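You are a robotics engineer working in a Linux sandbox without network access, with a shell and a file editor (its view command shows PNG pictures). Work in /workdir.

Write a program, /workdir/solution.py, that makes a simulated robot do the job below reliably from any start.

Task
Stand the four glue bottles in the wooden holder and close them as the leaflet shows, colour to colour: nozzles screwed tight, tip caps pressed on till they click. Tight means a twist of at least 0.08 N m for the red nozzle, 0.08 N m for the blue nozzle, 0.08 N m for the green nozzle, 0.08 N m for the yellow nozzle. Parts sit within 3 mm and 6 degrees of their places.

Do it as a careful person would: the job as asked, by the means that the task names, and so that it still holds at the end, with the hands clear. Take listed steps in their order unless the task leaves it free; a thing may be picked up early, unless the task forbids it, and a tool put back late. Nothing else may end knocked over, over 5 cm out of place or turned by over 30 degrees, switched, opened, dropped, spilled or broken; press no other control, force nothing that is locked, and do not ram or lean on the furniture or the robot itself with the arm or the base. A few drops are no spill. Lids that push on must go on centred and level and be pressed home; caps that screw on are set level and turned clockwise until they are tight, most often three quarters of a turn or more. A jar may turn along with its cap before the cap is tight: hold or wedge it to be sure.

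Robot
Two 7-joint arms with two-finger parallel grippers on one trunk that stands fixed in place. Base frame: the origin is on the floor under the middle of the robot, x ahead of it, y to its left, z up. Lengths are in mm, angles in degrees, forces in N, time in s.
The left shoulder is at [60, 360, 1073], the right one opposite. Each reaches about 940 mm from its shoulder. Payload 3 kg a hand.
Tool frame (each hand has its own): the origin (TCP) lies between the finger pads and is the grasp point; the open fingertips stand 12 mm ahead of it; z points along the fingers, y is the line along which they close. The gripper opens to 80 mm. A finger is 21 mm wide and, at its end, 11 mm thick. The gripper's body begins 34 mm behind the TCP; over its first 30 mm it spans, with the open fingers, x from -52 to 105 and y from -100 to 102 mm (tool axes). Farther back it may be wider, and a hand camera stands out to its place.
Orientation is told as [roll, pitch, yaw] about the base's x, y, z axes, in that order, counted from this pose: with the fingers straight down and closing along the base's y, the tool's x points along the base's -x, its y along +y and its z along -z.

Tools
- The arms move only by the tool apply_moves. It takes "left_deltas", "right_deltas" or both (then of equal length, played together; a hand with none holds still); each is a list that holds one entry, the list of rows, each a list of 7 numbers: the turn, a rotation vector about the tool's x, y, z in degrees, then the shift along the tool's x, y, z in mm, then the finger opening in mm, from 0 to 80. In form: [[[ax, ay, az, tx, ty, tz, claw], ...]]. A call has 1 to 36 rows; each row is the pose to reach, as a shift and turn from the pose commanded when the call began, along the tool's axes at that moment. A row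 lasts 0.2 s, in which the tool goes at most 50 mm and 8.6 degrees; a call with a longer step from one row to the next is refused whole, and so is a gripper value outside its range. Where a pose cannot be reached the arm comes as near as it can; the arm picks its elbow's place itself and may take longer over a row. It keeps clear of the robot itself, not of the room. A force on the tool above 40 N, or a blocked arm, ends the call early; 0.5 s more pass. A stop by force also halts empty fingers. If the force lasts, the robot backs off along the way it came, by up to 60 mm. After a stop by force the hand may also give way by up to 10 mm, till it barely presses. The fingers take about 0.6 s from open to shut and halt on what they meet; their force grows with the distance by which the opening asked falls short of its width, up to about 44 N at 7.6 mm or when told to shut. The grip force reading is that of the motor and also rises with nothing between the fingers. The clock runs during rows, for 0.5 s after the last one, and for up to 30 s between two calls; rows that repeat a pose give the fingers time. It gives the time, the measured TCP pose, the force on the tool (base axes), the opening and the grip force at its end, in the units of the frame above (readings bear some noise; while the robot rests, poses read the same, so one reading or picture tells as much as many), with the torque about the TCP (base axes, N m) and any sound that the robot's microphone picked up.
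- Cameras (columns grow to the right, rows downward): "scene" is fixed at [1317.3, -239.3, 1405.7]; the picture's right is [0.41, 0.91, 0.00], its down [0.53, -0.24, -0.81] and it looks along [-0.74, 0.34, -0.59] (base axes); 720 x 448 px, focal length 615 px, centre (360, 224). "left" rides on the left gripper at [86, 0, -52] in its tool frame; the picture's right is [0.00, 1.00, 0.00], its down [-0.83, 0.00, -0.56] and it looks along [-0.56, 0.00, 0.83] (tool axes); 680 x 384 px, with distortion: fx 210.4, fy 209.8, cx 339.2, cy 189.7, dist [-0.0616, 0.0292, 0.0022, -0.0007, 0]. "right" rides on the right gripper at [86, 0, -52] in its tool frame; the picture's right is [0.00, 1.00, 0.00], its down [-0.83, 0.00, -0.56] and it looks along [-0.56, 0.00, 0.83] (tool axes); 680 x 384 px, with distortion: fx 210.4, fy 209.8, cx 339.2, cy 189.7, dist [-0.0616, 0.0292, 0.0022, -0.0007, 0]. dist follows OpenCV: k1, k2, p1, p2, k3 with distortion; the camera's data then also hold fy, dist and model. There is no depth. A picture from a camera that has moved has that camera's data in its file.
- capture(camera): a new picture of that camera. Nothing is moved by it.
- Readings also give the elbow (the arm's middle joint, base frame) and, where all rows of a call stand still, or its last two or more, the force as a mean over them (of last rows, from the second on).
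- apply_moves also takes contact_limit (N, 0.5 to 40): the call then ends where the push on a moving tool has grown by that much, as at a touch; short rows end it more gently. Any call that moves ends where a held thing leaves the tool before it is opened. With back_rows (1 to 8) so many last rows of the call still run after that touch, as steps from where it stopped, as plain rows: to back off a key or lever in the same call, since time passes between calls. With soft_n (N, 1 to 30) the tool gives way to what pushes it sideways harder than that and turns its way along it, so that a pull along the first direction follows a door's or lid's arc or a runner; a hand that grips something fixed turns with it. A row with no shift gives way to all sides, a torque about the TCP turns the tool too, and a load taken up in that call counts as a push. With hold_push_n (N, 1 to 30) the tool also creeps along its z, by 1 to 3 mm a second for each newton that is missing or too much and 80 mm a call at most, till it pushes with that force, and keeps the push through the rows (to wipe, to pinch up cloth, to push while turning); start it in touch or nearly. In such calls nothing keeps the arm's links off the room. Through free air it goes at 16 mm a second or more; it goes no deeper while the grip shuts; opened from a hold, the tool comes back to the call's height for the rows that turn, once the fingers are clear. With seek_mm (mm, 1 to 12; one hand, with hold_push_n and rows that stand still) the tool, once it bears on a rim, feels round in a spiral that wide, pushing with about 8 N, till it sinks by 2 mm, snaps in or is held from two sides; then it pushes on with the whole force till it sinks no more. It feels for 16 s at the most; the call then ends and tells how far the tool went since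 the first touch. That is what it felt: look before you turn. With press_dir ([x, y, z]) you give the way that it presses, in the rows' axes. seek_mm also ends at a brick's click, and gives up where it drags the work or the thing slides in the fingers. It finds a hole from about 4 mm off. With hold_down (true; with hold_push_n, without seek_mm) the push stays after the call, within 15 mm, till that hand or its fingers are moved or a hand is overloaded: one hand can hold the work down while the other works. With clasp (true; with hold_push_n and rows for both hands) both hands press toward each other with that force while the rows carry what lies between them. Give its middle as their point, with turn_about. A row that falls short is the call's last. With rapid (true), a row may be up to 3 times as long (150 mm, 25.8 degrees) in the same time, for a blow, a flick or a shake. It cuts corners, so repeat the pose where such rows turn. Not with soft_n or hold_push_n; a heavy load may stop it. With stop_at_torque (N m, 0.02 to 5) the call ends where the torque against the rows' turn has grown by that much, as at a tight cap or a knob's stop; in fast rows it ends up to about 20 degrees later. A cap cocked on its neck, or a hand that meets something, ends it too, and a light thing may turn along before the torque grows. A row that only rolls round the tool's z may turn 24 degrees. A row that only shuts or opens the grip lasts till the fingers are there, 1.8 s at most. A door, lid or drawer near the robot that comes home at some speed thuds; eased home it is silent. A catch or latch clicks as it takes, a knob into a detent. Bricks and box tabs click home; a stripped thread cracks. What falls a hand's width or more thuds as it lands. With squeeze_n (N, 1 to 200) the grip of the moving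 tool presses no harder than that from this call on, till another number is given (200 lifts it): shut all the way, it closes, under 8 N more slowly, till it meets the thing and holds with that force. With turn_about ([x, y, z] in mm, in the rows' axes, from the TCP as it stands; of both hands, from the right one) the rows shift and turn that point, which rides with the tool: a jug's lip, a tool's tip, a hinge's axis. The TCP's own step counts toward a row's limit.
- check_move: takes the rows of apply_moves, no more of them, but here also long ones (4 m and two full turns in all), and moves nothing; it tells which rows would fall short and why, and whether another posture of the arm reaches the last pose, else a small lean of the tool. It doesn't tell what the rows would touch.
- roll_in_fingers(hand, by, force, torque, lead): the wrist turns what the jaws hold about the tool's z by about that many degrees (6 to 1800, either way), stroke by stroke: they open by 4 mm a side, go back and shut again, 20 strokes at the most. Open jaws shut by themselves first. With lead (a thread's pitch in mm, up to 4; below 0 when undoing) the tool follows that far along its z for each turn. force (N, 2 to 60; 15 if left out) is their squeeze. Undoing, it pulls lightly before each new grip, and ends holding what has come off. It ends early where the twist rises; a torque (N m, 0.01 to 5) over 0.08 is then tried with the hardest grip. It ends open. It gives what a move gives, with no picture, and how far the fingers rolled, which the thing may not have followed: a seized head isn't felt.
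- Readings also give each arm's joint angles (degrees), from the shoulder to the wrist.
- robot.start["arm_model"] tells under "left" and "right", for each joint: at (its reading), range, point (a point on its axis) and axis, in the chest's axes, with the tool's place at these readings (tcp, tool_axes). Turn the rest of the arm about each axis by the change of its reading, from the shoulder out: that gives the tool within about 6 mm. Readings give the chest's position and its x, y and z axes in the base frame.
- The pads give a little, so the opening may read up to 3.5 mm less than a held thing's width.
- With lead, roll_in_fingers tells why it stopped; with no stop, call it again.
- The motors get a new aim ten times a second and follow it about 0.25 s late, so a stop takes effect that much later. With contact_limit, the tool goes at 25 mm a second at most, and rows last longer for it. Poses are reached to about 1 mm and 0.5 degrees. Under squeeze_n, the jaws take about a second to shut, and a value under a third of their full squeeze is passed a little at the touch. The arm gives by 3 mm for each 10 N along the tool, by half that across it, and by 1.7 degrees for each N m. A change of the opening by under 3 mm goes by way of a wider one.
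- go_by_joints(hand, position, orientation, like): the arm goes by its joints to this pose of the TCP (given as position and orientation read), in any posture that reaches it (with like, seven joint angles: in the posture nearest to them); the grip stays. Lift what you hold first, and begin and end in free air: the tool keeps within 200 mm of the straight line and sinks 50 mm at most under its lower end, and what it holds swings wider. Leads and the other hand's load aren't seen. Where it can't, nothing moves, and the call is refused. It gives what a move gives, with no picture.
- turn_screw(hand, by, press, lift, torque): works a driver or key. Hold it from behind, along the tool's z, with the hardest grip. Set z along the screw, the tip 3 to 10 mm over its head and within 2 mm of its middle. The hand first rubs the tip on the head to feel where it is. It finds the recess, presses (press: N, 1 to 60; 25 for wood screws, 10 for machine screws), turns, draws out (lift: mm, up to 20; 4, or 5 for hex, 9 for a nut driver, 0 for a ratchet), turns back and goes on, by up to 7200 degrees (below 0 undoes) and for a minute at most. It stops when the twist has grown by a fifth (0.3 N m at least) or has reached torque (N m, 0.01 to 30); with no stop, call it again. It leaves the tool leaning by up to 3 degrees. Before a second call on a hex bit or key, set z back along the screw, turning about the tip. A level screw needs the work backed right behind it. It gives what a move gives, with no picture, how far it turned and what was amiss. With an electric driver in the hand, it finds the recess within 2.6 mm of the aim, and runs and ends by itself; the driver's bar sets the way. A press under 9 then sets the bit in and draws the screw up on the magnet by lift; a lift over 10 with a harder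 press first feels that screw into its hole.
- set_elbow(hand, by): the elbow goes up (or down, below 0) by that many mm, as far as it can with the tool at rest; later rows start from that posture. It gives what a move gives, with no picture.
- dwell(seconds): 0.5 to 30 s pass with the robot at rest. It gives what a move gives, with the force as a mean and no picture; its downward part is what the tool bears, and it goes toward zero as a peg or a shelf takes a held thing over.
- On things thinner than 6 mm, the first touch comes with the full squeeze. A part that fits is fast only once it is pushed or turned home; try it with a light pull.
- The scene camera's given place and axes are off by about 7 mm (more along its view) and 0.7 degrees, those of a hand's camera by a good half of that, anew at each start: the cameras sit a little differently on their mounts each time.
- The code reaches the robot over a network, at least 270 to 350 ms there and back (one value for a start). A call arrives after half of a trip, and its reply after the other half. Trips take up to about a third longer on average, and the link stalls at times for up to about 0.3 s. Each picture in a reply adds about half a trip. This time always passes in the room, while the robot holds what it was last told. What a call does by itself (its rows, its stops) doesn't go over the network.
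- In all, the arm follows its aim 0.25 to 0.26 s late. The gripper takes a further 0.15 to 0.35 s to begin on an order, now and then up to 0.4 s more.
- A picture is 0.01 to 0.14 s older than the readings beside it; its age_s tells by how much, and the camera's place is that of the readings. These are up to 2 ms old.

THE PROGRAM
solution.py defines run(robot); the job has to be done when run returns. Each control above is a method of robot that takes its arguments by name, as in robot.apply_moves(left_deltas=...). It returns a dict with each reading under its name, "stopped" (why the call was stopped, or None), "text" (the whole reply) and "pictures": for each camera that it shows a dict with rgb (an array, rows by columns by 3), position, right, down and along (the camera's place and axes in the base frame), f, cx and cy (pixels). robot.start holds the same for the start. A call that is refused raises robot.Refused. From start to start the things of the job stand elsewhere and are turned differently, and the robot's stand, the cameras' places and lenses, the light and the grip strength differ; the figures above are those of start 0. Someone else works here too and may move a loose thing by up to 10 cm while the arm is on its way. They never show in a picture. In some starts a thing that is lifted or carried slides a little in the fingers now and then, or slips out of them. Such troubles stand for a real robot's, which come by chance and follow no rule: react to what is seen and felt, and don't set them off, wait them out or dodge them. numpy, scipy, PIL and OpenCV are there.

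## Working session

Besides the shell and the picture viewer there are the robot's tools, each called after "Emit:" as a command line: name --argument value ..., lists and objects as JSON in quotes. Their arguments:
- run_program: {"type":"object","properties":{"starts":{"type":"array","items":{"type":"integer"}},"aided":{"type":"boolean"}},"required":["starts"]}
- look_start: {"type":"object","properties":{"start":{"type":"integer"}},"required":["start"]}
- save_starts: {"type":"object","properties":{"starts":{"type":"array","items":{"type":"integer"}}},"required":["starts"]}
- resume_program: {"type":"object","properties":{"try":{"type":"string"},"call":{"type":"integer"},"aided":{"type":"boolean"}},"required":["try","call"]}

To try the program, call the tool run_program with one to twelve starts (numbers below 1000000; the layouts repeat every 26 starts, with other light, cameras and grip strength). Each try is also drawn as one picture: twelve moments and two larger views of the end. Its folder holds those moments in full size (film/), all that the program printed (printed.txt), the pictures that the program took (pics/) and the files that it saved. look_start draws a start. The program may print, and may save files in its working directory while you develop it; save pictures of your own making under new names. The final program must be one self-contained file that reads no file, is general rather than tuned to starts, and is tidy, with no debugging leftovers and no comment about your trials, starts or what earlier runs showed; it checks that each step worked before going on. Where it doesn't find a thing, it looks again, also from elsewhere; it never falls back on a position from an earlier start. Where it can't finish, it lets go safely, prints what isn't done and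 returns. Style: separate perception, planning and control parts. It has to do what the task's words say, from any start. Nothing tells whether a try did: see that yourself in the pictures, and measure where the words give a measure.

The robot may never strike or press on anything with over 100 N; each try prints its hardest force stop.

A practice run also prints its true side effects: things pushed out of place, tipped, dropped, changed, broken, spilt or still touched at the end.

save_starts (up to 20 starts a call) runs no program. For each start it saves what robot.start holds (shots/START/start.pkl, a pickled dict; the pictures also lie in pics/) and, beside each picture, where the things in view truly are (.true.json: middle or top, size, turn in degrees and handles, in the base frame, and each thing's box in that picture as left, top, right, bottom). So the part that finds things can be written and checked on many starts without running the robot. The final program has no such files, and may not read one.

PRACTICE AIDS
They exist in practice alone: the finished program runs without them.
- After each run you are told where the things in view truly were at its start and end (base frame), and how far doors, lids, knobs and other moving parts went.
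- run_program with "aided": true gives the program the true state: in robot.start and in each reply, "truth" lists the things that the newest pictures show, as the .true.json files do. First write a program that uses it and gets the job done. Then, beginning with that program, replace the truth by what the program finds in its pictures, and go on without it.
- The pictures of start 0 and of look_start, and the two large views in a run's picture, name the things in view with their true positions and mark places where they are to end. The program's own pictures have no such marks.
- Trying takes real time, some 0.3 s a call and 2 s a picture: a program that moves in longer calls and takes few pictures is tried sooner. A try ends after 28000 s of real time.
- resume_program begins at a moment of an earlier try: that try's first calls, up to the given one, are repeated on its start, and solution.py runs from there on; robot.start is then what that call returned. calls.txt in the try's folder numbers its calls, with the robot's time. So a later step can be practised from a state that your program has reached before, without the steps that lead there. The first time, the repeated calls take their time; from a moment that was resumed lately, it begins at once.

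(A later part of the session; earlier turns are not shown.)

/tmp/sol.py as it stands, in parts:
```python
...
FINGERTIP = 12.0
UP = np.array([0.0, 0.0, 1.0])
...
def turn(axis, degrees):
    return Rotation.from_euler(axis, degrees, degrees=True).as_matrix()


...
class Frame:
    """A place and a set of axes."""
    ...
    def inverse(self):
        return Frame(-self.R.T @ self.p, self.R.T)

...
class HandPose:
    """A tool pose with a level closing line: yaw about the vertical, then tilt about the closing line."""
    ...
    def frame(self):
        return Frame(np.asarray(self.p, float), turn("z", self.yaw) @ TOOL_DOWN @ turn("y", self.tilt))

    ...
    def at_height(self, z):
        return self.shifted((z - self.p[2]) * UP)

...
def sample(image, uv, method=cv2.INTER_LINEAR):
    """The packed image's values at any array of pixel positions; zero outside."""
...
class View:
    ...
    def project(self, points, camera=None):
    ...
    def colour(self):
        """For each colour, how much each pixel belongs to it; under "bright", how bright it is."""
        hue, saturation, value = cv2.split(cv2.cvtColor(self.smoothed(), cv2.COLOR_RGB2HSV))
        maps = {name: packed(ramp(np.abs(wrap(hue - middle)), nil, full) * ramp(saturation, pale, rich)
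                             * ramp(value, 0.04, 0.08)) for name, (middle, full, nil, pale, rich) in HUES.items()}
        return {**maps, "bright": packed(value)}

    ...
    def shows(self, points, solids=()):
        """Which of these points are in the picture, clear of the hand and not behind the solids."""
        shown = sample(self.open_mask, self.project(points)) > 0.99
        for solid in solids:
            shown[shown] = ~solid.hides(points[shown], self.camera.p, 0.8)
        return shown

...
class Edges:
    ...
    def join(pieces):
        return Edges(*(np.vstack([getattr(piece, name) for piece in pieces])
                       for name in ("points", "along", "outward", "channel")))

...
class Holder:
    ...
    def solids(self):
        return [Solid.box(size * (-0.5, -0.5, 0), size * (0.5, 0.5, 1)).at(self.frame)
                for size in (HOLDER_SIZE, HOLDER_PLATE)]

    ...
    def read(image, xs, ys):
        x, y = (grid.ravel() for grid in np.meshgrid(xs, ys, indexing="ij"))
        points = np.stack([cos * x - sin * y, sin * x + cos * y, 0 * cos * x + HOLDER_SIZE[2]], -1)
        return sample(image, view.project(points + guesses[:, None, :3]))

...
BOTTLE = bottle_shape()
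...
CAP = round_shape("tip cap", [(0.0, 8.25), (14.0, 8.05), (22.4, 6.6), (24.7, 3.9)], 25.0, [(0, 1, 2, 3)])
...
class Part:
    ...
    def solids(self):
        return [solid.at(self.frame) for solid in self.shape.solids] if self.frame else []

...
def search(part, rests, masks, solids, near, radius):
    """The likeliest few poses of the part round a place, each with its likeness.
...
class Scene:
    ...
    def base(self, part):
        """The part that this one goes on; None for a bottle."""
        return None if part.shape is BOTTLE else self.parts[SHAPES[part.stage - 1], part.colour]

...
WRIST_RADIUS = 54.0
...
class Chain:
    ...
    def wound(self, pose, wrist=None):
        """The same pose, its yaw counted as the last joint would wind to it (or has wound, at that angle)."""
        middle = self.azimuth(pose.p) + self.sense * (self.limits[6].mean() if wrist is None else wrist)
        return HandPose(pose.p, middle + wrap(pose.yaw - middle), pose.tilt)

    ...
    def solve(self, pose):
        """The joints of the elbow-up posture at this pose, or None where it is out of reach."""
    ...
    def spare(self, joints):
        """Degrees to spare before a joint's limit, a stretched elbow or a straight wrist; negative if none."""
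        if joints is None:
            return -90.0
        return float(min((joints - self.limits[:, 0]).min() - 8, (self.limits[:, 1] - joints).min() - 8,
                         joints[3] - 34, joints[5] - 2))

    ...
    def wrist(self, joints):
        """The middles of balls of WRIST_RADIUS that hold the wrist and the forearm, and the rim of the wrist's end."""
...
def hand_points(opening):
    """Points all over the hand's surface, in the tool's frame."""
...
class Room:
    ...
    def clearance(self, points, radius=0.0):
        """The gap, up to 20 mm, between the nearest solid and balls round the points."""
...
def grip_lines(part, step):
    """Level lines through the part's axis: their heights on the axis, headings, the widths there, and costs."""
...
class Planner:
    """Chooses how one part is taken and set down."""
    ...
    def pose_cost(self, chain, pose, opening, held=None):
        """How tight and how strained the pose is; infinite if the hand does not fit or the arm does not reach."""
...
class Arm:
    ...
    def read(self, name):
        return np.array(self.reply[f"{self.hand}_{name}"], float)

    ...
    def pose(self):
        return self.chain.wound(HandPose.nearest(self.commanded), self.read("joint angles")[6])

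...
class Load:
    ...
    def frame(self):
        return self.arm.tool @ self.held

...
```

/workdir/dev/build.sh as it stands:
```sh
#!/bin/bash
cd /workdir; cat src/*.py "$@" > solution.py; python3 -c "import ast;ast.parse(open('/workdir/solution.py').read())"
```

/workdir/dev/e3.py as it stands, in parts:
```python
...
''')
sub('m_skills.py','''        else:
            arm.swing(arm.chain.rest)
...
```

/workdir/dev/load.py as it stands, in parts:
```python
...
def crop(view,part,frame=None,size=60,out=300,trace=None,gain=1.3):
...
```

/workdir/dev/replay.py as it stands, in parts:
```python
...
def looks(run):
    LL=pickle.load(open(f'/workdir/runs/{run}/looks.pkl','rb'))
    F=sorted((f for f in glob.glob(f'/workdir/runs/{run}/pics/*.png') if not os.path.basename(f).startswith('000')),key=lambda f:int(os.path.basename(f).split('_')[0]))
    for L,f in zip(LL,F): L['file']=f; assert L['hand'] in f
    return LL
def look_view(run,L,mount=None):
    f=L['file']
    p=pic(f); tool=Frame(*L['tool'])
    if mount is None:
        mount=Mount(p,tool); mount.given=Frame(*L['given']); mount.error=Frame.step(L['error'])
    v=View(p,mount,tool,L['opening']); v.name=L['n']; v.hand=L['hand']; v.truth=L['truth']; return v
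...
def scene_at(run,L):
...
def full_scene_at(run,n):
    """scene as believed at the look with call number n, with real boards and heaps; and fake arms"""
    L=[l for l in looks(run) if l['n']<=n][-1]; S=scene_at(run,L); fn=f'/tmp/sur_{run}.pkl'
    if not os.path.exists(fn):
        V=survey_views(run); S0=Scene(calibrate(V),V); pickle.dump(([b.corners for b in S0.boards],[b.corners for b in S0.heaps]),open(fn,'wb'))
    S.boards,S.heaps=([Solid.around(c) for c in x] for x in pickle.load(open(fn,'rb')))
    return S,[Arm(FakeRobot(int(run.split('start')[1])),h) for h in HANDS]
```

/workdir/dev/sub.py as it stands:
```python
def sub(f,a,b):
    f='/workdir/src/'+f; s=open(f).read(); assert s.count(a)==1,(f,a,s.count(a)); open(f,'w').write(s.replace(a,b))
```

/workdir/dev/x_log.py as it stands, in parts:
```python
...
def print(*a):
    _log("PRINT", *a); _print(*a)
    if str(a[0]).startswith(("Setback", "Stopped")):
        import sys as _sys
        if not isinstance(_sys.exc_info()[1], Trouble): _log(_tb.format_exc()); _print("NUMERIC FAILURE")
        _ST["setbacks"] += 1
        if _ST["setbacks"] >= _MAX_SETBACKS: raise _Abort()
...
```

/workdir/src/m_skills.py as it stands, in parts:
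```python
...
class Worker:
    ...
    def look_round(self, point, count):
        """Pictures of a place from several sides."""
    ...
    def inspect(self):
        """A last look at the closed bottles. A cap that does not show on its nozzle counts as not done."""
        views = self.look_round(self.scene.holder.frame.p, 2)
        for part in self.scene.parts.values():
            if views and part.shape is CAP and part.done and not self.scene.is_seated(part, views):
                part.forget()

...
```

```bash
cd /workdir && grep -h -B6 "held thing left" runs/0{1[5-9],2[0-9],3[0-9]}_start*/log.txt 2>/dev/null | grep "took\|!!" | cut -c1-150 | head -80; grep -l "held thing left" runs/*/log.txt | tr '\n' ' '
```

```text
#34    !! apply_moves t 84.7 None stopped in row 6 (right hand): the held thing left the tool; the commanded pose is now the measured one
#55    !! apply_moves t 137.9 None stopped in row 6 (left hand): the held thing left the tool; the commanded pose is now the measured one
#132    !! apply_moves t 283.4 thud None
#133    !! go_by_joints t 284.5 None stopped (left hand): the held thing left the tool; the commanded pose is now the measured one
#282    !! apply_moves t 576.6 None stopped in row 6 (left hand): the held thing left the tool; the commanded pose is now the measured one
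#337    !! apply_moves t 692.9 None stopped in row 2 (right hand): the held thing left the tool; the commanded pose is now the measured one
#70    !! apply_moves t 157.6 None stopped in row 6 (left hand): the held thing left the tool; the commanded pose is now the measured one
#35    !! apply_moves t 90.0 None stopped in row 6 (left hand): the held thing left the tool; the commanded pose is now the measured one
#321    !! apply_moves t 694.5 thud stopped in row 6 (right hand): the held thing left the tool; the commanded pose is now the measured one
#74    took green bottle M 2.3 left GH[736.3 248.5 826. ]y50t15.0w30 seat F[597.  159.6 748. ]y90l0.0
#75    !! apply_moves t 174.6 None stopped in row 6 (left hand): the held thing left the tool; the commanded pose is now the measured one
#231    took red tip cap M 0.8 left GH[484.8 -57.7 756.3]y0t0.0w16 seat F[586.   64.  860.6]y45l0.0
#233    !! go_by_joints t 705.1 thud, thud, thud stopped (left hand): the held thing left the tool; the commanded pose is now the measured one
#234    !! apply_moves t 706.1 None stopped in row 1 (left hand): the held thing left the tool; the commanded pose is now the measured one
#179    !! go_by_joints t 385.0 None stopped (left hand): the held thing left the tool; the commanded pose is now the measured one
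#56    took blue bottle M 2.0 right GH[505.1 195.6 825.5]y33t0.0w30 seat F[632.8  59.8 747.5]y90l0.0
#59    !! apply_moves t 143.0 None stopped in row 5 (right hand): the held thing left the tool; the commanded pose is now the measured one
#53    took blue bottle M 2.1 right GH[399.2 287.9 825.7]y73t0.0w30 seat F[482.8 159.9 747.7]y90l0.0
#54    !! apply_moves t 137.4 thud None
#55    !! go_by_joints t 138.5 None stopped (right hand): the held thing left the tool; the commanded pose is now the measured one
#251    took blue tip cap M 0.9 left GH[788.6  81.6 755.6]y0t0.0w16 seat F[582.7 159.6 859.6]y90l0.0
#252    !! apply_moves t 738.0 None stopped in row 7 (left hand): the held thing left the tool; the commanded pose is now the measured one
#74    took green bottle M 2.3 right GH[808.5 -94.1 826.1]y67t-7.5w30 seat F[605.8 -96.8 748.1]y45l0.0
#76    !! go_by_joints t 173.3 thud stopped (right hand): the held thing left the tool; the commanded pose is now the measured one
#94    took yellow bottle M 4.2 left GH[853.9 132.2 825.7]y224t30.0w30 seat F[761.   59.5 747.7]y90l0.0
#95    !! REFUSED go_by_joints {'hand': 'left', 'position': [760.7060563950422, 60.074112447139015, 985.3316949282807], 'orientation': [0.0, 30.000151
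#95    !! REFUSED go_by_joints {'hand': 'left', 'position': [799.6858271817041, 94.69773124793474, 966.6625438651163], 'orientation': [-0.743000757432
#98    !! go_by_joints t 218.9 thud stopped (left hand): the held thing left the tool; the commanded pose is now the measured one
runs/015_start8/log.txt runs/017_start16/log.txt runs/024_start10/log.txt runs/024_start12/log.txt runs/025_start40/log.txt runs/025_start44/log.txt runs/026_start3/log.txt runs/027_start44/log.txt runs/027_start53/log.txt runs/030_start22/log.txt runs/031_start12/log.txt runs/034_start71/log.txt runs/036_start86/log.txt runs/037_start88/log.txt runs/037_start94/log.txt 
```

```bash
cd /workdir && cat > solution.py <<'EOF'
def run(robot):
    s = robot.start
    print({k: s[k] for k in s if k.startswith("left") or k in ("time_s", "stopped", "heard")})
    for c in ("left", "scene"):
        r = robot.capture(camera=c)
        print([(t["name"], t["centre"], t["tilt"], t["foot_top_z"]) for t in r.get("truth") or [] if "yellow-l" in t["name"]])
EOF
```

```text
(no output)
```

Emit:
resume_program --try "037_start94" --call 97 --aided true

```text
start 94: the program ran to its end; ended at 213 s after 2 calls; force stops 0; side effects: refill yellow is still touched; picture: runs/038_start94/film.png
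truly, at the start (base frame, mm): red-labelled glue bottle middle [718.0, -57.0, 793.0], turned -95.0 degrees; blue-labelled glue bottle middle [733.0, 130.0, 793.0], turned 148.0 degrees; green-labelled glue bottle middle [635.0, 251.0, 793.0], turned -178.0 degrees; yellow-labelled glue bottle middle [854.0, 132.0, 793.0], turned 44.0 degrees; red nozzle middle [510.0, 134.0, 757.0], turned -128.0 degrees; red tip cap middle [647.0, -41.0, 752.0], turned -82.0 degrees; blue nozzle middle [577.0, 145.0, 757.0], turned 166.0 degrees; blue tip cap middle [562.0, -13.0, 752.0], turned 14.0 degrees; green nozzle middle [630.0, -103.0, 757.0], turned -155.0 degrees; green tip cap middle [506.0, -63.0, 752.0], turned -10.0 degrees; yellow nozzle middle [833.0, -28.0, 757.0], turned -85.0 degrees; yellow tip cap middle [702.0, -1.0, 752.0], turned -15.0 degrees; glue bottle leaflet middle [713.0, 401.0, 873.0], turned -2.0 degrees
truly, at the end (base frame, mm): red-labelled glue bottle middle [570.0, 59.0, 801.0], turned -90.0 degrees; blue-labelled glue bottle middle [634.0, 60.0, 801.0], turned 90.0 degrees; green-labelled glue bottle middle [698.0, 60.0, 801.0], turned -90.0 degrees; yellow-labelled glue bottle middle [818.0, 86.0, 940.0], turned 155.0 degrees; red nozzle middle [510.0, 134.0, 757.0], turned -128.0 degrees; red tip cap middle [647.0, -41.0, 752.0], turned -82.0 degrees; blue nozzle middle [577.0, 145.0, 757.0], turned 166.0 degrees; blue tip cap middle [562.0, -13.0, 752.0], turned 14.0 degrees; green nozzle middle [630.0, -103.0, 757.0], turned -155.0 degrees; green tip cap middle [506.0, -63.0, 752.0], turned -10.0 degrees; yellow nozzle middle [833.0, -28.0, 757.0], turned -85.0 degrees; yellow tip cap middle [702.0, -1.0, 752.0], turned -15.0 degrees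; yellow pouch bundle middle [935.0, 80.0, 748.0], turned -4.0 degrees; pink pouch bundle middle [935.0, 215.0, 748.0], turned 2.0 degrees; white pouch bundle middle [935.0, -55.0, 748.0], turned 3.0 degrees; glue bottle leaflet middle [713.0, 401.0, 873.0], turned -2.0 degrees
{'stopped': None, 'time_s': 211.6, 'left_position': [799.6, 94.6, 966.2], 'left_orientation': [-0.8, -7.5, -24.7], 'left_force': [0.4, -0.7, -1.7], 'left_moment': [0.0, -0.01, -0.03], 'left_opening': 29.3, 'left_grip_force': 29.1, 'left_joint angles': [20.3, 46.3, -1.3, 66.3, 2.8, 60.0, -6.6], 'left_elbow': [329.4, 266.4, 1230.8]}
[('yellow-labelled glue bottle', [818.0, 86.0, 941.0], 37, [881.0, 1000.0])]
[('yellow-labelled glue bottle', [818.0, 86.0, 940.0], 37, [881.0, 1000.0])]
```

Emit:
resume_program --try "037_start94" --call 98 --aided true

```text
start 94: the program ran to its end; ended at 216 s after 2 calls; force stops 0; side effects: refill yellow is still touched; picture: runs/039_start94/film.png
truly, at the start (base frame, mm): red-labelled glue bottle middle [718.0, -57.0, 793.0], turned -95.0 degrees; blue-labelled glue bottle middle [733.0, 130.0, 793.0], turned 148.0 degrees; green-labelled glue bottle middle [635.0, 251.0, 793.0], turned -178.0 degrees; yellow-labelled glue bottle middle [854.0, 132.0, 793.0], turned 44.0 degrees; red nozzle middle [510.0, 134.0, 757.0], turned -128.0 degrees; red tip cap middle [647.0, -41.0, 752.0], turned -82.0 degrees; blue nozzle middle [577.0, 145.0, 757.0], turned 166.0 degrees; blue tip cap middle [562.0, -13.0, 752.0], turned 14.0 degrees; green nozzle middle [630.0, -103.0, 757.0], turned -155.0 degrees; green tip cap middle [506.0, -63.0, 752.0], turned -10.0 degrees; yellow nozzle middle [833.0, -28.0, 757.0], turned -85.0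 degrees; yellow tip cap middle [702.0, -1.0, 752.0], turned -15.0 degrees; glue bottle leaflet middle [713.0, 401.0, 873.0], turned -2.0 degrees
truly, at the end (base frame, mm): red-labelled glue bottle middle [570.0, 59.0, 801.0], turned -90.0 degrees; blue-labelled glue bottle middle [634.0, 60.0, 801.0], turned 90.0 degrees; green-labelled glue bottle middle [698.0, 60.0, 801.0], turned -90.0 degrees; yellow-labelled glue bottle middle [761.0, 60.0, 952.0], turned -91.0 degrees; red nozzle middle [510.0, 134.0, 757.0], turned -128.0 degrees; red tip cap middle [647.0, -41.0, 752.0], turned -82.0 degrees; blue nozzle middle [577.0, 145.0, 757.0], turned 166.0 degrees; blue tip cap middle [562.0, -13.0, 752.0], turned 14.0 degrees; green nozzle middle [630.0, -103.0, 757.0], turned -155.0 degrees; green tip cap middle [506.0, -63.0, 752.0], turned -10.0 degrees; yellow nozzle middle [833.0, -28.0, 757.0], turned -85.0 degrees; yellow tip cap middle [702.0, -1.0, 752.0], turned -15.0 degrees; yellow pouch bundle middle [935.0, 80.0, 748.0], turned -4.0 degrees; white pouch bundle middle [935.0, -55.0, 748.0], turned 3.0 degrees; pink pouch bundle middle [935.0, 215.0, 748.0], turned 2.0 degrees; glue bottle leaflet middle [713.0, 401.0, 873.0], turned -2.0 degrees
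{'stopped': None, 'time_s': 215.3, 'left_position': [760.9, 60.2, 985.2], 'left_orientation': [0.1, 30.0, 89.8], 'left_force': [0.6, -0.7, -1.4], 'left_moment': [-0.01, -0.02, -0.03], 'left_opening': 29.3, 'left_grip_force': 29.1, 'left_joint angles': [17.5, 39.4, 0.3, 77.6, 33.9, 58.3, 90.5], 'left_elbow': [313.4, 283.4, 1263.8]}
[('yellow-labelled glue bottle', [761.0, 60.0, 953.0], 0, [900.0, 1006.0])]
[('yellow-labelled glue bottle', [761.0, 60.0, 952.0], 0, [899.0, 1006.0])]
```

```bash
cd /workdir && dev/build.sh && cat dev/x_drop.py dev/x_fling.py | head -70; for f in runs/0[12][0-9]_start*/log.txt runs/03[0-9]_start*/log.txt; do if grep -q "DROP\|FLING" $f; then echo $f $(grep -c "DROP\|FLING" $f) $(tail -1 $f | cut -c1-120); fi; done | head -50
```

```text
# ---- dev only: drop things on purpose
_DROP = dict(shapes=(BOTTLE,), chance=0.8, most=4, stop_stage=1)
_MAX_SETBACKS = 12
_travel = Worker.travel
_dropped = []
def _travel2(self, arm, goal):
    if "rng" not in _ST: _ST["rng"] = np.random.default_rng(int(abs(arm.robot.start["left_force"][0] * 1e3) + arm.robot.start["pictures"]["left"]["rgb"].sum() % 100000))
    rng = _ST["rng"]
    if self.load and self.load.part.shape in _DROP["shapes"] and self.load.part not in _dropped:
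        _dropped.append(self.load.part)
        if rng.random() < _DROP["chance"] and _ST.setdefault("drops", 0) < _DROP["most"]:
            _ST["drops"] += 1
            load = [self.load.held(solid.corners) for solid in self.load.part.shape.solids]
            above, *others = route(self.scene, arm.chain, arm.pose, goal, load)
            how = rng.choice(3, p=(0.6, 0.3, 0.1))
            if how == 0: arm.go(arm.pose.towards(above, rng.uniform(0.6, 1.0)))
            elif how == 1: arm.go(above); arm.swing(above.towards(others[0], rng.uniform(0.1, 0.9)))
            else: _travel(self, arm, goal)
            _log("DROP", self.load.part, how, _f(self.load.frame))
            arm.jaws(min(self.load.grasp.width + 6, 80)); arm.jaws(0.0, squeeze_n=30)
            raise Trouble("dropped on purpose")
    _travel(self, arm, goal)
Worker.travel = _travel2
_next = Agenda.next_step
def _next2(self):
    r = _next(self)
    if r and r[0] == "assemble" and r[1].stage >= _DROP["stop_stage"]:
        _log("BELIEF", *[f"{p}:{_f(p.frame)}" for p in self.scene.parts.values()]); _print("stage done"); raise _Abort()
    return r
Agenda.next_step = _next2

# ---- dev only: drop one nozzle and one cap from a tilted hand near the holder; skip the other colours
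_MAX_SETBACKS = 10
_travel = Worker.travel
_dropped = []
def _travel2(self, arm, goal):
    if "rng" not in _ST: _ST["rng"] = np.random.default_rng(int(arm.robot.start["pictures"]["left"]["rgb"].sum() % 100000))
    rng = _ST["rng"]
    if self.load and self.load.part.shape is not BOTTLE and self.load.part not in _dropped:
        _dropped.append(self.load.part); S = self.scene; H = S.holder.frame
        for _ in range(300):
            spot = H((rng.uniform(-140, 140), rng.choice([-1, 1]) * rng.uniform(60, 100), rng.uniform(60, 110)))
            pose = arm.chain.wound(HandPose(spot, rng.uniform(0, 360), arm.pose.tilt + rng.choice([-1, 1]) * rng.uniform(50, 70)))
            if abs(pose.tilt) < 75 and Planner(S, self.load.part).pose_cost(arm.chain, pose, 50.0) < 3 and min(s.distance(spot * (1, 1, 0) + 745 * UP) for s in S.solids()) > 15: break
        _travel(self, arm, pose)
        _log("DROP", self.load.part, _f(self.load.frame))
        arm.jaws(min(self.load.grasp.width + 6, 80)); arm.jaws(0.0, squeeze_n=30)
        raise Trouble("dropped on purpose")
    _travel(self, arm, goal)
Worker.travel = _travel2
_next = Agenda.next_step
def _next2(self):
    if "chosen" not in _ST:
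        _ST["chosen"] = COLOURS[int(self.arms[0].robot.start["pictures"]["left"]["rgb"].sum() % 4)]
        for p in self.scene.parts.values():
            if p.shape is not BOTTLE and p.colour != _ST["chosen"]: p.setbacks = 99
    return _next(self)
Agenda.next_step = _next2
runs/024_start10/log.txt 2 #171 BELIEF red bottle:F[514.8 -5.7 748.2]y45l0.0 blue bottle:F[561.3 -51.3 748.2]y45l0.0 green bottle:F[606. -96.6 74
runs/024_start11/log.txt 4 #218 BELIEF red bottle:F[519.3 61. 747.9]y90l0.0 blue bottle:F[582.4 59.7 747.9]y90l0.0 green bottle:F[647.9 59.6 74
runs/024_start12/log.txt 4 #408 BELIEF red bottle:F[569.4 60.5 747.6]y90l0.0 blue bottle:F[633.4 59.4 747.6]y91l0.0 green bottle:F[697.8 59.4 74
runs/024_start13/log.txt 3 #383 PRINT Setback: the right hand did not arrive (stopped in row 3 (right hand): the force on the tool passed its limit
runs/024_start2/log.txt 3 #231 BELIEF red bottle:F[515. -7.3 747. ]y45l0.0 blue bottle:F[560.5 -51.5 747. ]y44l0.0 green bottle:F[606.2 -98. 74
runs/024_start3/log.txt 3 #239 BELIEF red bottle:F[419. 60.4 747.7]y90l0.0 blue bottle:F[483.4 60.1 747.7]y90l0.0 green bottle:F[547.2 61. 74
runs/024_start5/log.txt 3 #191 BELIEF red bottle:F[518.5 159.7 748.3]y90l0.0 blue bottle:F[583.5 159.1 748.3]y90l0.0 green bottle:F[646.8 160.6 74
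runs/024_start6/log.txt 3 #357 PRINT Setback: the yellow bottle is nowhere to be seen.
runs/024_start7/log.txt 4 #567 PRINT Setback: the yellow bottle is nowhere to be seen.
runs/024_start9/log.txt 3 #224 BELIEF red bottle:F[519.6 60.2 747.7]y90l0.0 blue bottle:F[583.4 58.9 747.7]y90l0.0 green bottle:F[646.4 60.1 74
runs/026_start2/log.txt 4 #250 BELIEF red bottle:F[514.7 -7. 748.5]y45l0.0 blue bottle:F[561.7 -51.8 748.5]y44l0.0 green bottle:F[604.7 -97.5 74
runs/026_start3/log.txt 4 #382 PRINT Not done: green bottle, yellow bottle, red nozzle, blue nozzle, green nozzle, yellow nozzle, red tip cap, blu
runs/026_start5/log.txt 4 #228 BELIEF red bottle:F[519.2 159.4 748.1]y91l0.0 blue bottle:F[582.5 160.5 748.1]y90l0.0 green bottle:F[647.1 158. 74
runs/026_start9/log.txt 4 #335 BELIEF red bottle:F[519.1 59.2 748.2]y89l0.0 blue bottle:F[583.5 59.8 748.2]y90l0.0 green bottle:F[647.3 61.4 74
runs/030_start1/log.txt 3 #385 PRINT All four bottles stand closed in the holder.
runs/030_start13/log.txt 3 #810 PRINT Not done: red nozzle, red tip cap.
runs/030_start14/log.txt 3 #393 PRINT All four bottles stand closed in the holder.
runs/030_start17/log.txt 2 #401 PRINT All four bottles stand closed in the holder.
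runs/030_start2/log.txt 3 #390 PRINT All four bottles stand closed in the holder.
runs/030_start22/log.txt 3 #616 PRINT Setback: there is no way to grasp the red nozzle.
runs/030_start6/log.txt 3 #403 PRINT All four bottles stand closed in the holder.
runs/030_start9/log.txt 3 #445 PRINT Setback: there is no way to grasp the red tip cap.
runs/031_start10/log.txt 2 #334 PRINT Not done: red nozzle, blue nozzle, yellow nozzle, red tip cap, blue tip cap, yellow tip cap.
runs/031_start12/log.txt 2 #274 PRINT Not done: blue nozzle, green nozzle, yellow nozzle, blue tip cap, green tip cap, yellow tip cap.
runs/031_start15/log.txt 2 #270 PRINT Not done: red nozzle, blue nozzle, green nozzle, red tip cap, blue tip cap, green tip cap.
runs/031_start19/log.txt 2 #523 PRINT Not done: red nozzle, green nozzle, yellow nozzle, red tip cap, green tip cap, yellow tip cap.
runs/031_start23/log.txt 2 #273 PRINT Not done: red nozzle, green nozzle, yellow nozzle, red tip cap, green tip cap, yellow tip cap.
runs/031_start3/log.txt 1 #630 PRINT Not done: red nozzle, blue nozzle, green nozzle, yellow nozzle, red tip cap, blue tip cap, green tip cap, yel
runs/031_start5/log.txt 2 #240 PRINT Not done: red nozzle, blue nozzle, green nozzle, red tip cap, blue tip cap, green tip cap.
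runs/031_start8/log.txt 2 #290 PRINT Not done: red nozzle, blue nozzle, yellow nozzle, red tip cap, blue tip cap, yellow tip cap.
```

```bash
cd /workdir && cat > /tmp/sc.py <<'EOF'
import glob,re,numpy as np
for f in sorted(glob.glob('/workdir/runs/0[123][0-9]_start*/log.txt')):
    if '/031_' in f: continue
    L=open(f).read().split('\n'); out=[]
    for i,l in enumerate(L):
        m=re.search(r'DROP (\w+ (?:bottle|nozzle|tip cap)) (\d) F\[([^\]]*)\]',l)
        nat=None
        if not m and 'held thing left' in l and '!!' in l:
            t=[x for x in L[:i] if ' took ' in x]
            m2=re.search(r'took (\w+ (?:bottle|nozzle|tip cap)) M \S+ \w+ GH\[([^\]]*)\]',t[-1]) if t else None
            if m2 and not any('DROP' in x for x in L[max(0,i-4):i]): nat=(m2.group(1),'N'+('s' if 'go_by' in l else 'r'),m2.group(2))
        if m or nat:
            name,how,p=m.groups() if m else nat; p=np.array(p.split(),float)
            for k in L[i:]:
                q=re.search(r'best_pose '+name+r' .*-> \(([\d.]+),F\[([^\]]*)\]y\S+l([\d.]+)',k)
                if q and float(q.group(1))>.7:
                    e=np.array(q.group(2).split(),float); out.append(f"{name.split()[-1]}/{how} z{p[2]:.0f} d{np.linalg.norm((e-p)[:2]):.0f} l{float(q.group(3)):.0f}"); break
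            else: out.append(f"{name.split()[-1]}/{how} LOST")
    if out: print(f.split('/')[3],' | '.join(out))
EOF
python3 /tmp/sc.py; sed -n '395,441p' runs/037_start88/log.txt | cut -c1-170
```

```text
024_start10 bottle/0 z899 d0 l0 | bottle/0 z872 d0 l0
024_start11 bottle/0 z856 d0 l0 | bottle/0 z855 d0 l0 | bottle/0 z876 d0 l0 | bottle/0 z847 d1 l0
024_start12 bottle/2 z794 d31 l64 | bottle/0 z838 d0 l0 | bottle/0 z858 d1 l0 | bottle/0 z885 d0 l0
024_start13 bottle/0 z871 d9 l90 | bottle/0 z864 d1 l0 | bottle/1 LOST
024_start2 bottle/1 z890 d0 l0 | bottle/2 LOST | bottle/1 z899 d57 l90
024_start3 bottle/2 LOST | bottle/0 z896 d1 l0 | bottle/0 z854 d46 l90
024_start5 bottle/0 z880 d0 l0 | bottle/0 z860 d0 l0 | bottle/0 z851 d1 l0
024_start6 bottle/0 z874 d1 l0 | bottle/0 z868 d97 l99 | bottle/1 LOST
024_start7 bottle/0 z843 d31 l90 | bottle/0 z852 d1 l0 | bottle/1 LOST | bottle/1 z891 d112 l91
024_start9 bottle/0 z892 d1 l0 | bottle/1 z898 d222 l90 | bottle/0 z848 d1 l0
026_start2 bottle/0 z856 d4 l0 | bottle/0 z850 d0 l0 | bottle/0 z890 d14 l0 | bottle/0 z853 d0 l0
026_start3 bottle/0 z866 d1 l0 | bottle/1 z892 d1 l0 | bottle/0 z883 d1 l0 | bottle/0 z867 d1 l0
026_start5 bottle/2 LOST | bottle/0 z848 d2 l0 | bottle/0 z884 d16 l0 | bottle/0 z843 d1 l0
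026_start9 bottle/0 z880 d1 l0 | bottle/0 z860 d1 l0 | bottle/0 z853 d0 l0 | bottle/1 z892 d0 l0
027_start44 bottle/Nr z826 d101 l90
027_start53 cap/Ns LOST | cap/Nr LOST
030_start1 nozzle/0 z890 d0 l0 | nozzle/0 z912 d0 l0 | cap/0 z877 d0 l0
030_start13 nozzle/1 LOST | nozzle/1 z898 d0 l0 | cap/2 LOST
030_start14 nozzle/0 z874 d0 l0 | nozzle/0 z916 d1 l0 | cap/0 z868 d1 l0
030_start17 nozzle/0 z885 d0 l0 | cap/0 z916 d3 l0
030_start2 nozzle/1 z924 d1 l0 | nozzle/0 z866 d0 l0 | cap/0 z864 d1 l0
030_start22 nozzle/1 z899 d295 l91 | nozzle/2 z869 d133 l90 | nozzle/Ns z757 d300 l90 | nozzle/0 z905 d7 l0
030_start6 nozzle/0 z859 d0 l0 | nozzle/0 z873 d1 l0 | nozzle/0 z907 d0 l0
030_start9 nozzle/1 z923 d117 l88 | nozzle/0 z869 d0 l0 | cap/1 z923 d1 l175
034_start71 bottle/Ns z826 d3 l0
036_start86 cap/Nr z756 d2 l0
037_start88 bottle/Ns z826 d11 l0
037_start94 bottle/Ns z826 d152 l90
#352    refit red bottle F[515.4  -6.8 748.1]y46l0.0 1.20 0.00 -> fit F[515.7  -6.7 748.1]y45l0.0 a0.75 n120  
#352    refit red nozzle F[515.7  -6.7 844.5]y45l0.0 0.50 3.0 -> fit F[516.   -6.4 844.5]y45l0.0 a0.96 n45  
#352    refit red tip cap F[516.   -6.4 859. ]y45l0.0 0.50 3.0 -> fit F[516.1  -6.7 859.5]y45l0.0 a0.70 n23  
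#352    is_seated red tip cap -> False  
#352    refit blue bottle F[560.8 -51.5 748.1]y46l0.0 1.20 0.00 -> fit F[561.1 -51.6 748.1]y47l0.0 a0.81 n131  
#352    refit blue nozzle F[561.1 -51.6 844.4]y47l0.0 0.50 3.0 -> fit F[561.2 -51.5 844.4]y47l0.0 a0.90 n70  
#352    refit blue tip cap F[561.2 -51.5 858.7]y47l0.0 0.50 3.0 -> fit F[560.9 -51.7 859. ]y47l0.0 a0.70 n57  
#352    is_seated blue tip cap -> True  
#352    refit green bottle F[605.9 -96.3 748.1]y46l0.0 1.20 0.00 -> fit F[606.2 -96.5 748.1]y48l0.0 a0.71 n136  
#352    refit green nozzle F[606.2 -96.5 844.8]y48l0.0 0.50 3.0 -> fit F[606.1 -96.5 844.7]y48l0.0 a0.85 n68  
#352    refit green tip cap F[606.1 -96.5 859.1]y48l0.0 0.50 3.0 -> fit F[605.8 -96.5 859.1]y48l0.0 a0.75 n55  
#352    is_seated green tip cap -> True  
#352    refit yellow bottle F[ 650.6 -142.3  748.1]y46l0.0 1.20 0.00 -> fit F[ 651.  -142.7  748.1]y45l0.0 a0.80 n133  
#352    refit yellow nozzle F[ 651.  -142.7  844.1]y45l0.0 0.50 3.0 -> fit F[ 650.5 -142.9  844. ]y45l0.0 a0.93 n43  
#352    refit yellow tip cap F[ 650.5 -142.9  858.5]y45l0.0 0.50 3.0 -> fit F[ 650.4 -142.9  858.8]y45l0.0 a0.94 n18  
#352    is_seated yellow tip cap -> True  
#352 > seek red tip cap t=947.6
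#356    look right [456.8 -52.7 939.7] q [ 37.   5.   1. 132.   0.  48.  -0.]
#360    look right [582.6  27.6 930.6] q [  35.   24.    2.  108.   -2.   43. -169.]
#363    look right [556.6 -69.8 950.5] q [ 32.  13.  -1. 120.  -6.  46. -87.]
#366    look right [461.2  43.3 930.7] q [ 45.  14.  -1. 122.   7.  44.  81.]
#366    refit red bottle F[515.7  -6.7 748.1]y45l0.0 1.20 -> fit F[515.6  -6.7 748.1]y46l0.0 a0.80 n258  
#366    refit blue bottle F[561.1 -51.6 748.1]y47l0.0 1.20 -> fit F[561.1 -51.7 748.1]y46l0.0 a0.75 n259  
#366    refit green bottle F[606.2 -96.5 748.1]y48l0.0 1.20 -> fit F[606.1 -96.6 748.1]y47l0.0 a0.72 n221  
#366    refit yellow bottle F[ 651.  -142.7  748.1]y45l0.0 1.20 -> fit F[ 650.9 -142.8  748.1]y45l0.0 a0.82 n234  
#366    refit red bottle F[515.7  -6.7 748.1]y45l0.0 1.20 0.00 -> fit F[515.6  -6.7 748.1]y46l0.0 a0.80 n258  
#366    refit red nozzle F[515.6  -6.7 844.5]y46l0.0 0.50 3.0 -> fit F[515.6  -6.8 844.7]y46l0.0 a0.93 n138  
#366    refit red tip cap F[515.6  -6.8 860.7]y46l0.0 0.50 3.0 -> fit F[515.4  -6.8 859.5]y46l0.0 a0.80 n111  
#366    is_seated red tip cap -> True  
#366    find_on_seat red tip cap -> True  
#366 > assemble red tip cap t=976.9
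#366 > press_from_above red tip cap t=976.9
#370    look right [515.3  -6.5 920.8] q [ 35.  16.   2. 121.  -1.  43. -44.]
#370    refit red bottle F[515.6  -6.7 748.1]y46l0.0 1.20 0.00 -> fit F[515.5  -7.  748.1]y46l0.0 a0.74 n68  
#370    refit red nozzle F[515.5  -7.  844.7]y46l0.0 0.50 3.0 -> fit F[515.7  -6.9 844.5]y46l0.0 a1.00 n35  
#370    refit red tip cap F[515.7  -6.9 859.3]y46l0.0 0.50 3.0 -> fit F[515.7  -6.8 859.2]y46l0.0 a0.81 n31  
#370    is_seated red tip cap -> True  
#371    jaws 0.00 -> None | [515.4  -6.6 921. ] F[-0.5  0.3  0.4] op0.0 gf30.2   
#372    settle H[515.7  -6.8 900.9]y83t0.0 0.80 -> None | [515.7  -6.4 900.9] F[0.3 0.2 0.5] op0.0 gf30.4   
#373    lower 881.9 1.00 22.0 -> True | [516.3  -6.4 895.7] F[-0.9 -0.5  1.9] op0.0 gf30.5  stopped in row 18 
#375    jaws 40.0 -> None | [516.   -7.8 926. ] F[0.8 0.1 0.4] op40.2 gf0.0   
#376    look right [516.   -7.8 926. ] q [ 37.  16.   0. 121.   0.  44. -45.]
#376    refit red bottle F[515.5  -7.  748.1]y46l0.0 1.20 0.00 -> fit F[515.9  -6.9 748.1]y45l0.0 a0.69 n72  
#376    refit red nozzle F[515.9  -6.9 844.5]y45l0.0 0.50 3.0 -> fit F[515.9  -6.7 844.4]y45l0.0 a1.00 n35  
#376    refit red tip cap F[515.9  -6.7 859.1]y45l0.0 0.50 3.0 -> fit F[516.   -6.7 859.3]y45l0.0 a0.77 n31  
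#376    is_seated red tip cap -> True  
#378 PRINT All four bottles stand closed in the holder.
```

```bash
cd /workdir/dev && cat > /tmp/r94.py <<'EOF'
import sys; sys.path.insert(0,'/workdir/dev')
from replay import *
run='037_start94'
S,arms=full_scene_at(run,120)
part=S.parts[BOTTLE,'yellow']
if part.frame is None:
    L=[l for l in looks(run) if 'yellow bottle' in (l['parts'] or {}) and l['n']>114]
    print([l['n'] for l in L][:5])
    R=turn('z',-95)@turn('x',90)
    if (R[:,2]@[1,0,0])>0: R=turn('z',-95)@turn('x',-90)
    part.frame=Frame(np.array([1003.3,106,755.6]),R)
part.placed=part.done=False
print(part.frame.p,part.frame.R[:,2],[h.corners.mean(0) for h in S.heaps])
P=Planner(S,part); ch=arms[0].chain
for h,line,w,c in grip_lines(part,7.5):
    for side in (-90,90):
        for tilt in (30,45,52,60,70,-30,-45,-60):
            lowest = S.table + 2.5 + FINGERTIP * np.cos(np.radians(tilt)) + 9 * abs(np.sin(np.radians(tilt)))
            pt=part.frame((0,0,h)); pose=ch.wound(HandPose(pt,line+side,tilt).at_height(max(pt[2],lowest)))
            j=ch.solve(pose)
            if j is None: continue
            pts=pose.frame(hand_points(w+15)); held=pose.frame.inverse@part.frame
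            W=ch.wrist(j)
            print(h,w,round(pose.yaw),tilt,j.round(),'spare',round(ch.spare(j)),'hand',round(P.room.clearance(pts),1),'table',round(pts[:,2].min()-S.table,1),'wrist',[round(P.room.clearance(a,r)) for a,r in zip(W,(WRIST_RADIUS,0))],round(W[0][:,2].min()-54-S.table),'cost',P.pose_cost(ch,pose,w+15,held))
print(ch.limits)
EOF
python3 /tmp/r94.py
```

```text
[]
[1003.3  106.   755.6] [-1.    0.09  0.  ] [array([926.9 , 232.67, 749.03]), array([933.18, -57.22, 749.93])]
103.5 22.0 -185 30 [  17.   89.    0.   28.  -10.   34. -161.] spare -6 hand 20.0 table 2.5 wrist [-25, -7] 89 cost inf
103.5 22.0 -185 45 [  14.   83.    0.   45.  -41.   10. -133.] spare 8 hand 5.1 table 2.5 wrist [-9, -6] 28 cost inf
103.5 22.0 -185 52 [  12.   85.    0.   40.  -66.    6. -110.] spare 4 hand 1.9 table 1.5 wrist [20, 20] 11 cost inf
103.5 22.0 -185 60 [ 12.  89.   0.  31. -94.   6. -83.] spare -3 hand -7.1 table -8.5 wrist [20, 17] 11 cost inf
103.5 22.0 -185 70 [  14.   88.    0.   30. -134.   12.  -42.] spare -4 hand -4.4 table -19.8 wrist [20, 20] 46 cost inf
103.5 22.0 -5 -30 [ 17.  89.   0.  28. -10.  34.  19.] spare -6 hand 6.6 table 2.5 wrist [-25, -7] 89 cost inf
103.5 22.0 -5 -45 [ 14.  83.   0.  45. -41.  10.  47.] spare 8 hand 5.3 table -23.7 wrist [-9, -6] 28 cost inf
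103.5 22.0 -5 -60 [ 12.  89.   0.  31. -94.   6.  97.] spare -3 hand -3.3 table -51.1 wrist [20, 17] 11 cost inf
[[-164.  164.]
 [ -99.   99.]
 [-164.  164.]
 [   6.  174.]
 [-164.  164.]
 [ -33.  179.]
 [-209.  119.]]
```

```bash
cd /workdir/dev && cat > /tmp/r88.py <<'EOF'
import sys; sys.path.insert(0,'/workdir/dev')
from replay import *
run='037_start88'
LL=[l for l in looks(run) if 345<=l['n']<=352]; print([l['n'] for l in LL])
V=[look_view(run,l) for l in LL[-2:]]; S=scene_at(run,LL[-1]); cap=S.parts[CAP,'red']; noz=S.base(cap)
spout=noz.frame(np.outer(np.linspace(20,30,11),UP))
for v in V: print(v.shows(spout).sum(), v.shows(spout,S.solids(cap,noz)).sum(), sample(v.colour['red'],v.project(spout)))
cv2.imwrite('/tmp/v.png',np.vstack([np.hstack([v.rgb[...,::-1],crop(v,cap,out=384)]) for v in V]))
EOF
python3 /tmp/r88.py
```

```text
[348, 352]
0 0 [1.   1.   1.   1.   1.   1.   1.   1.   1.   0.95 0.65]
0 0 [1. 1. 1. 1. 1. 1. 1. 1. 1. 1. 1.]
```

View /tmp/v.png

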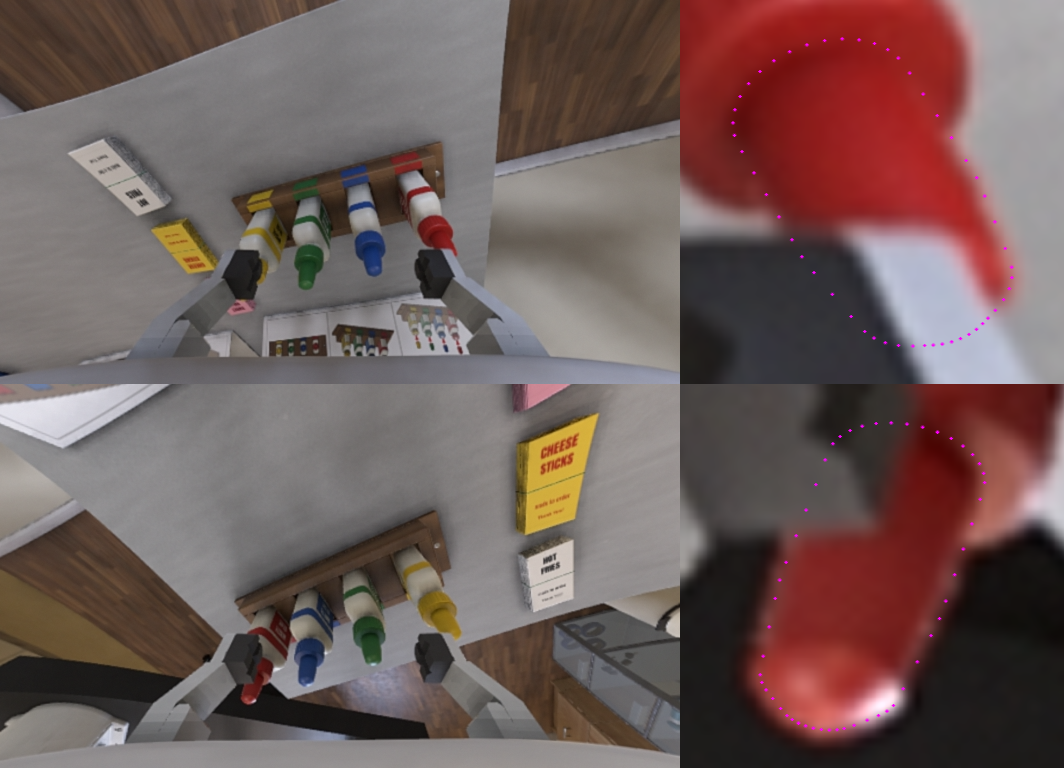

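```bash
cd /workdir/dev && python3 - <<'EOF'
from sub import sub
sub('m_skills.py', 'self.look_round(self.scene.holder.frame.p, 2)', 'self.look_round(self.scene.holder.frame.p, 3)')
EOF
cd /workdir; dev/build.sh dev/x_log.py
```

```text
(no output)
```

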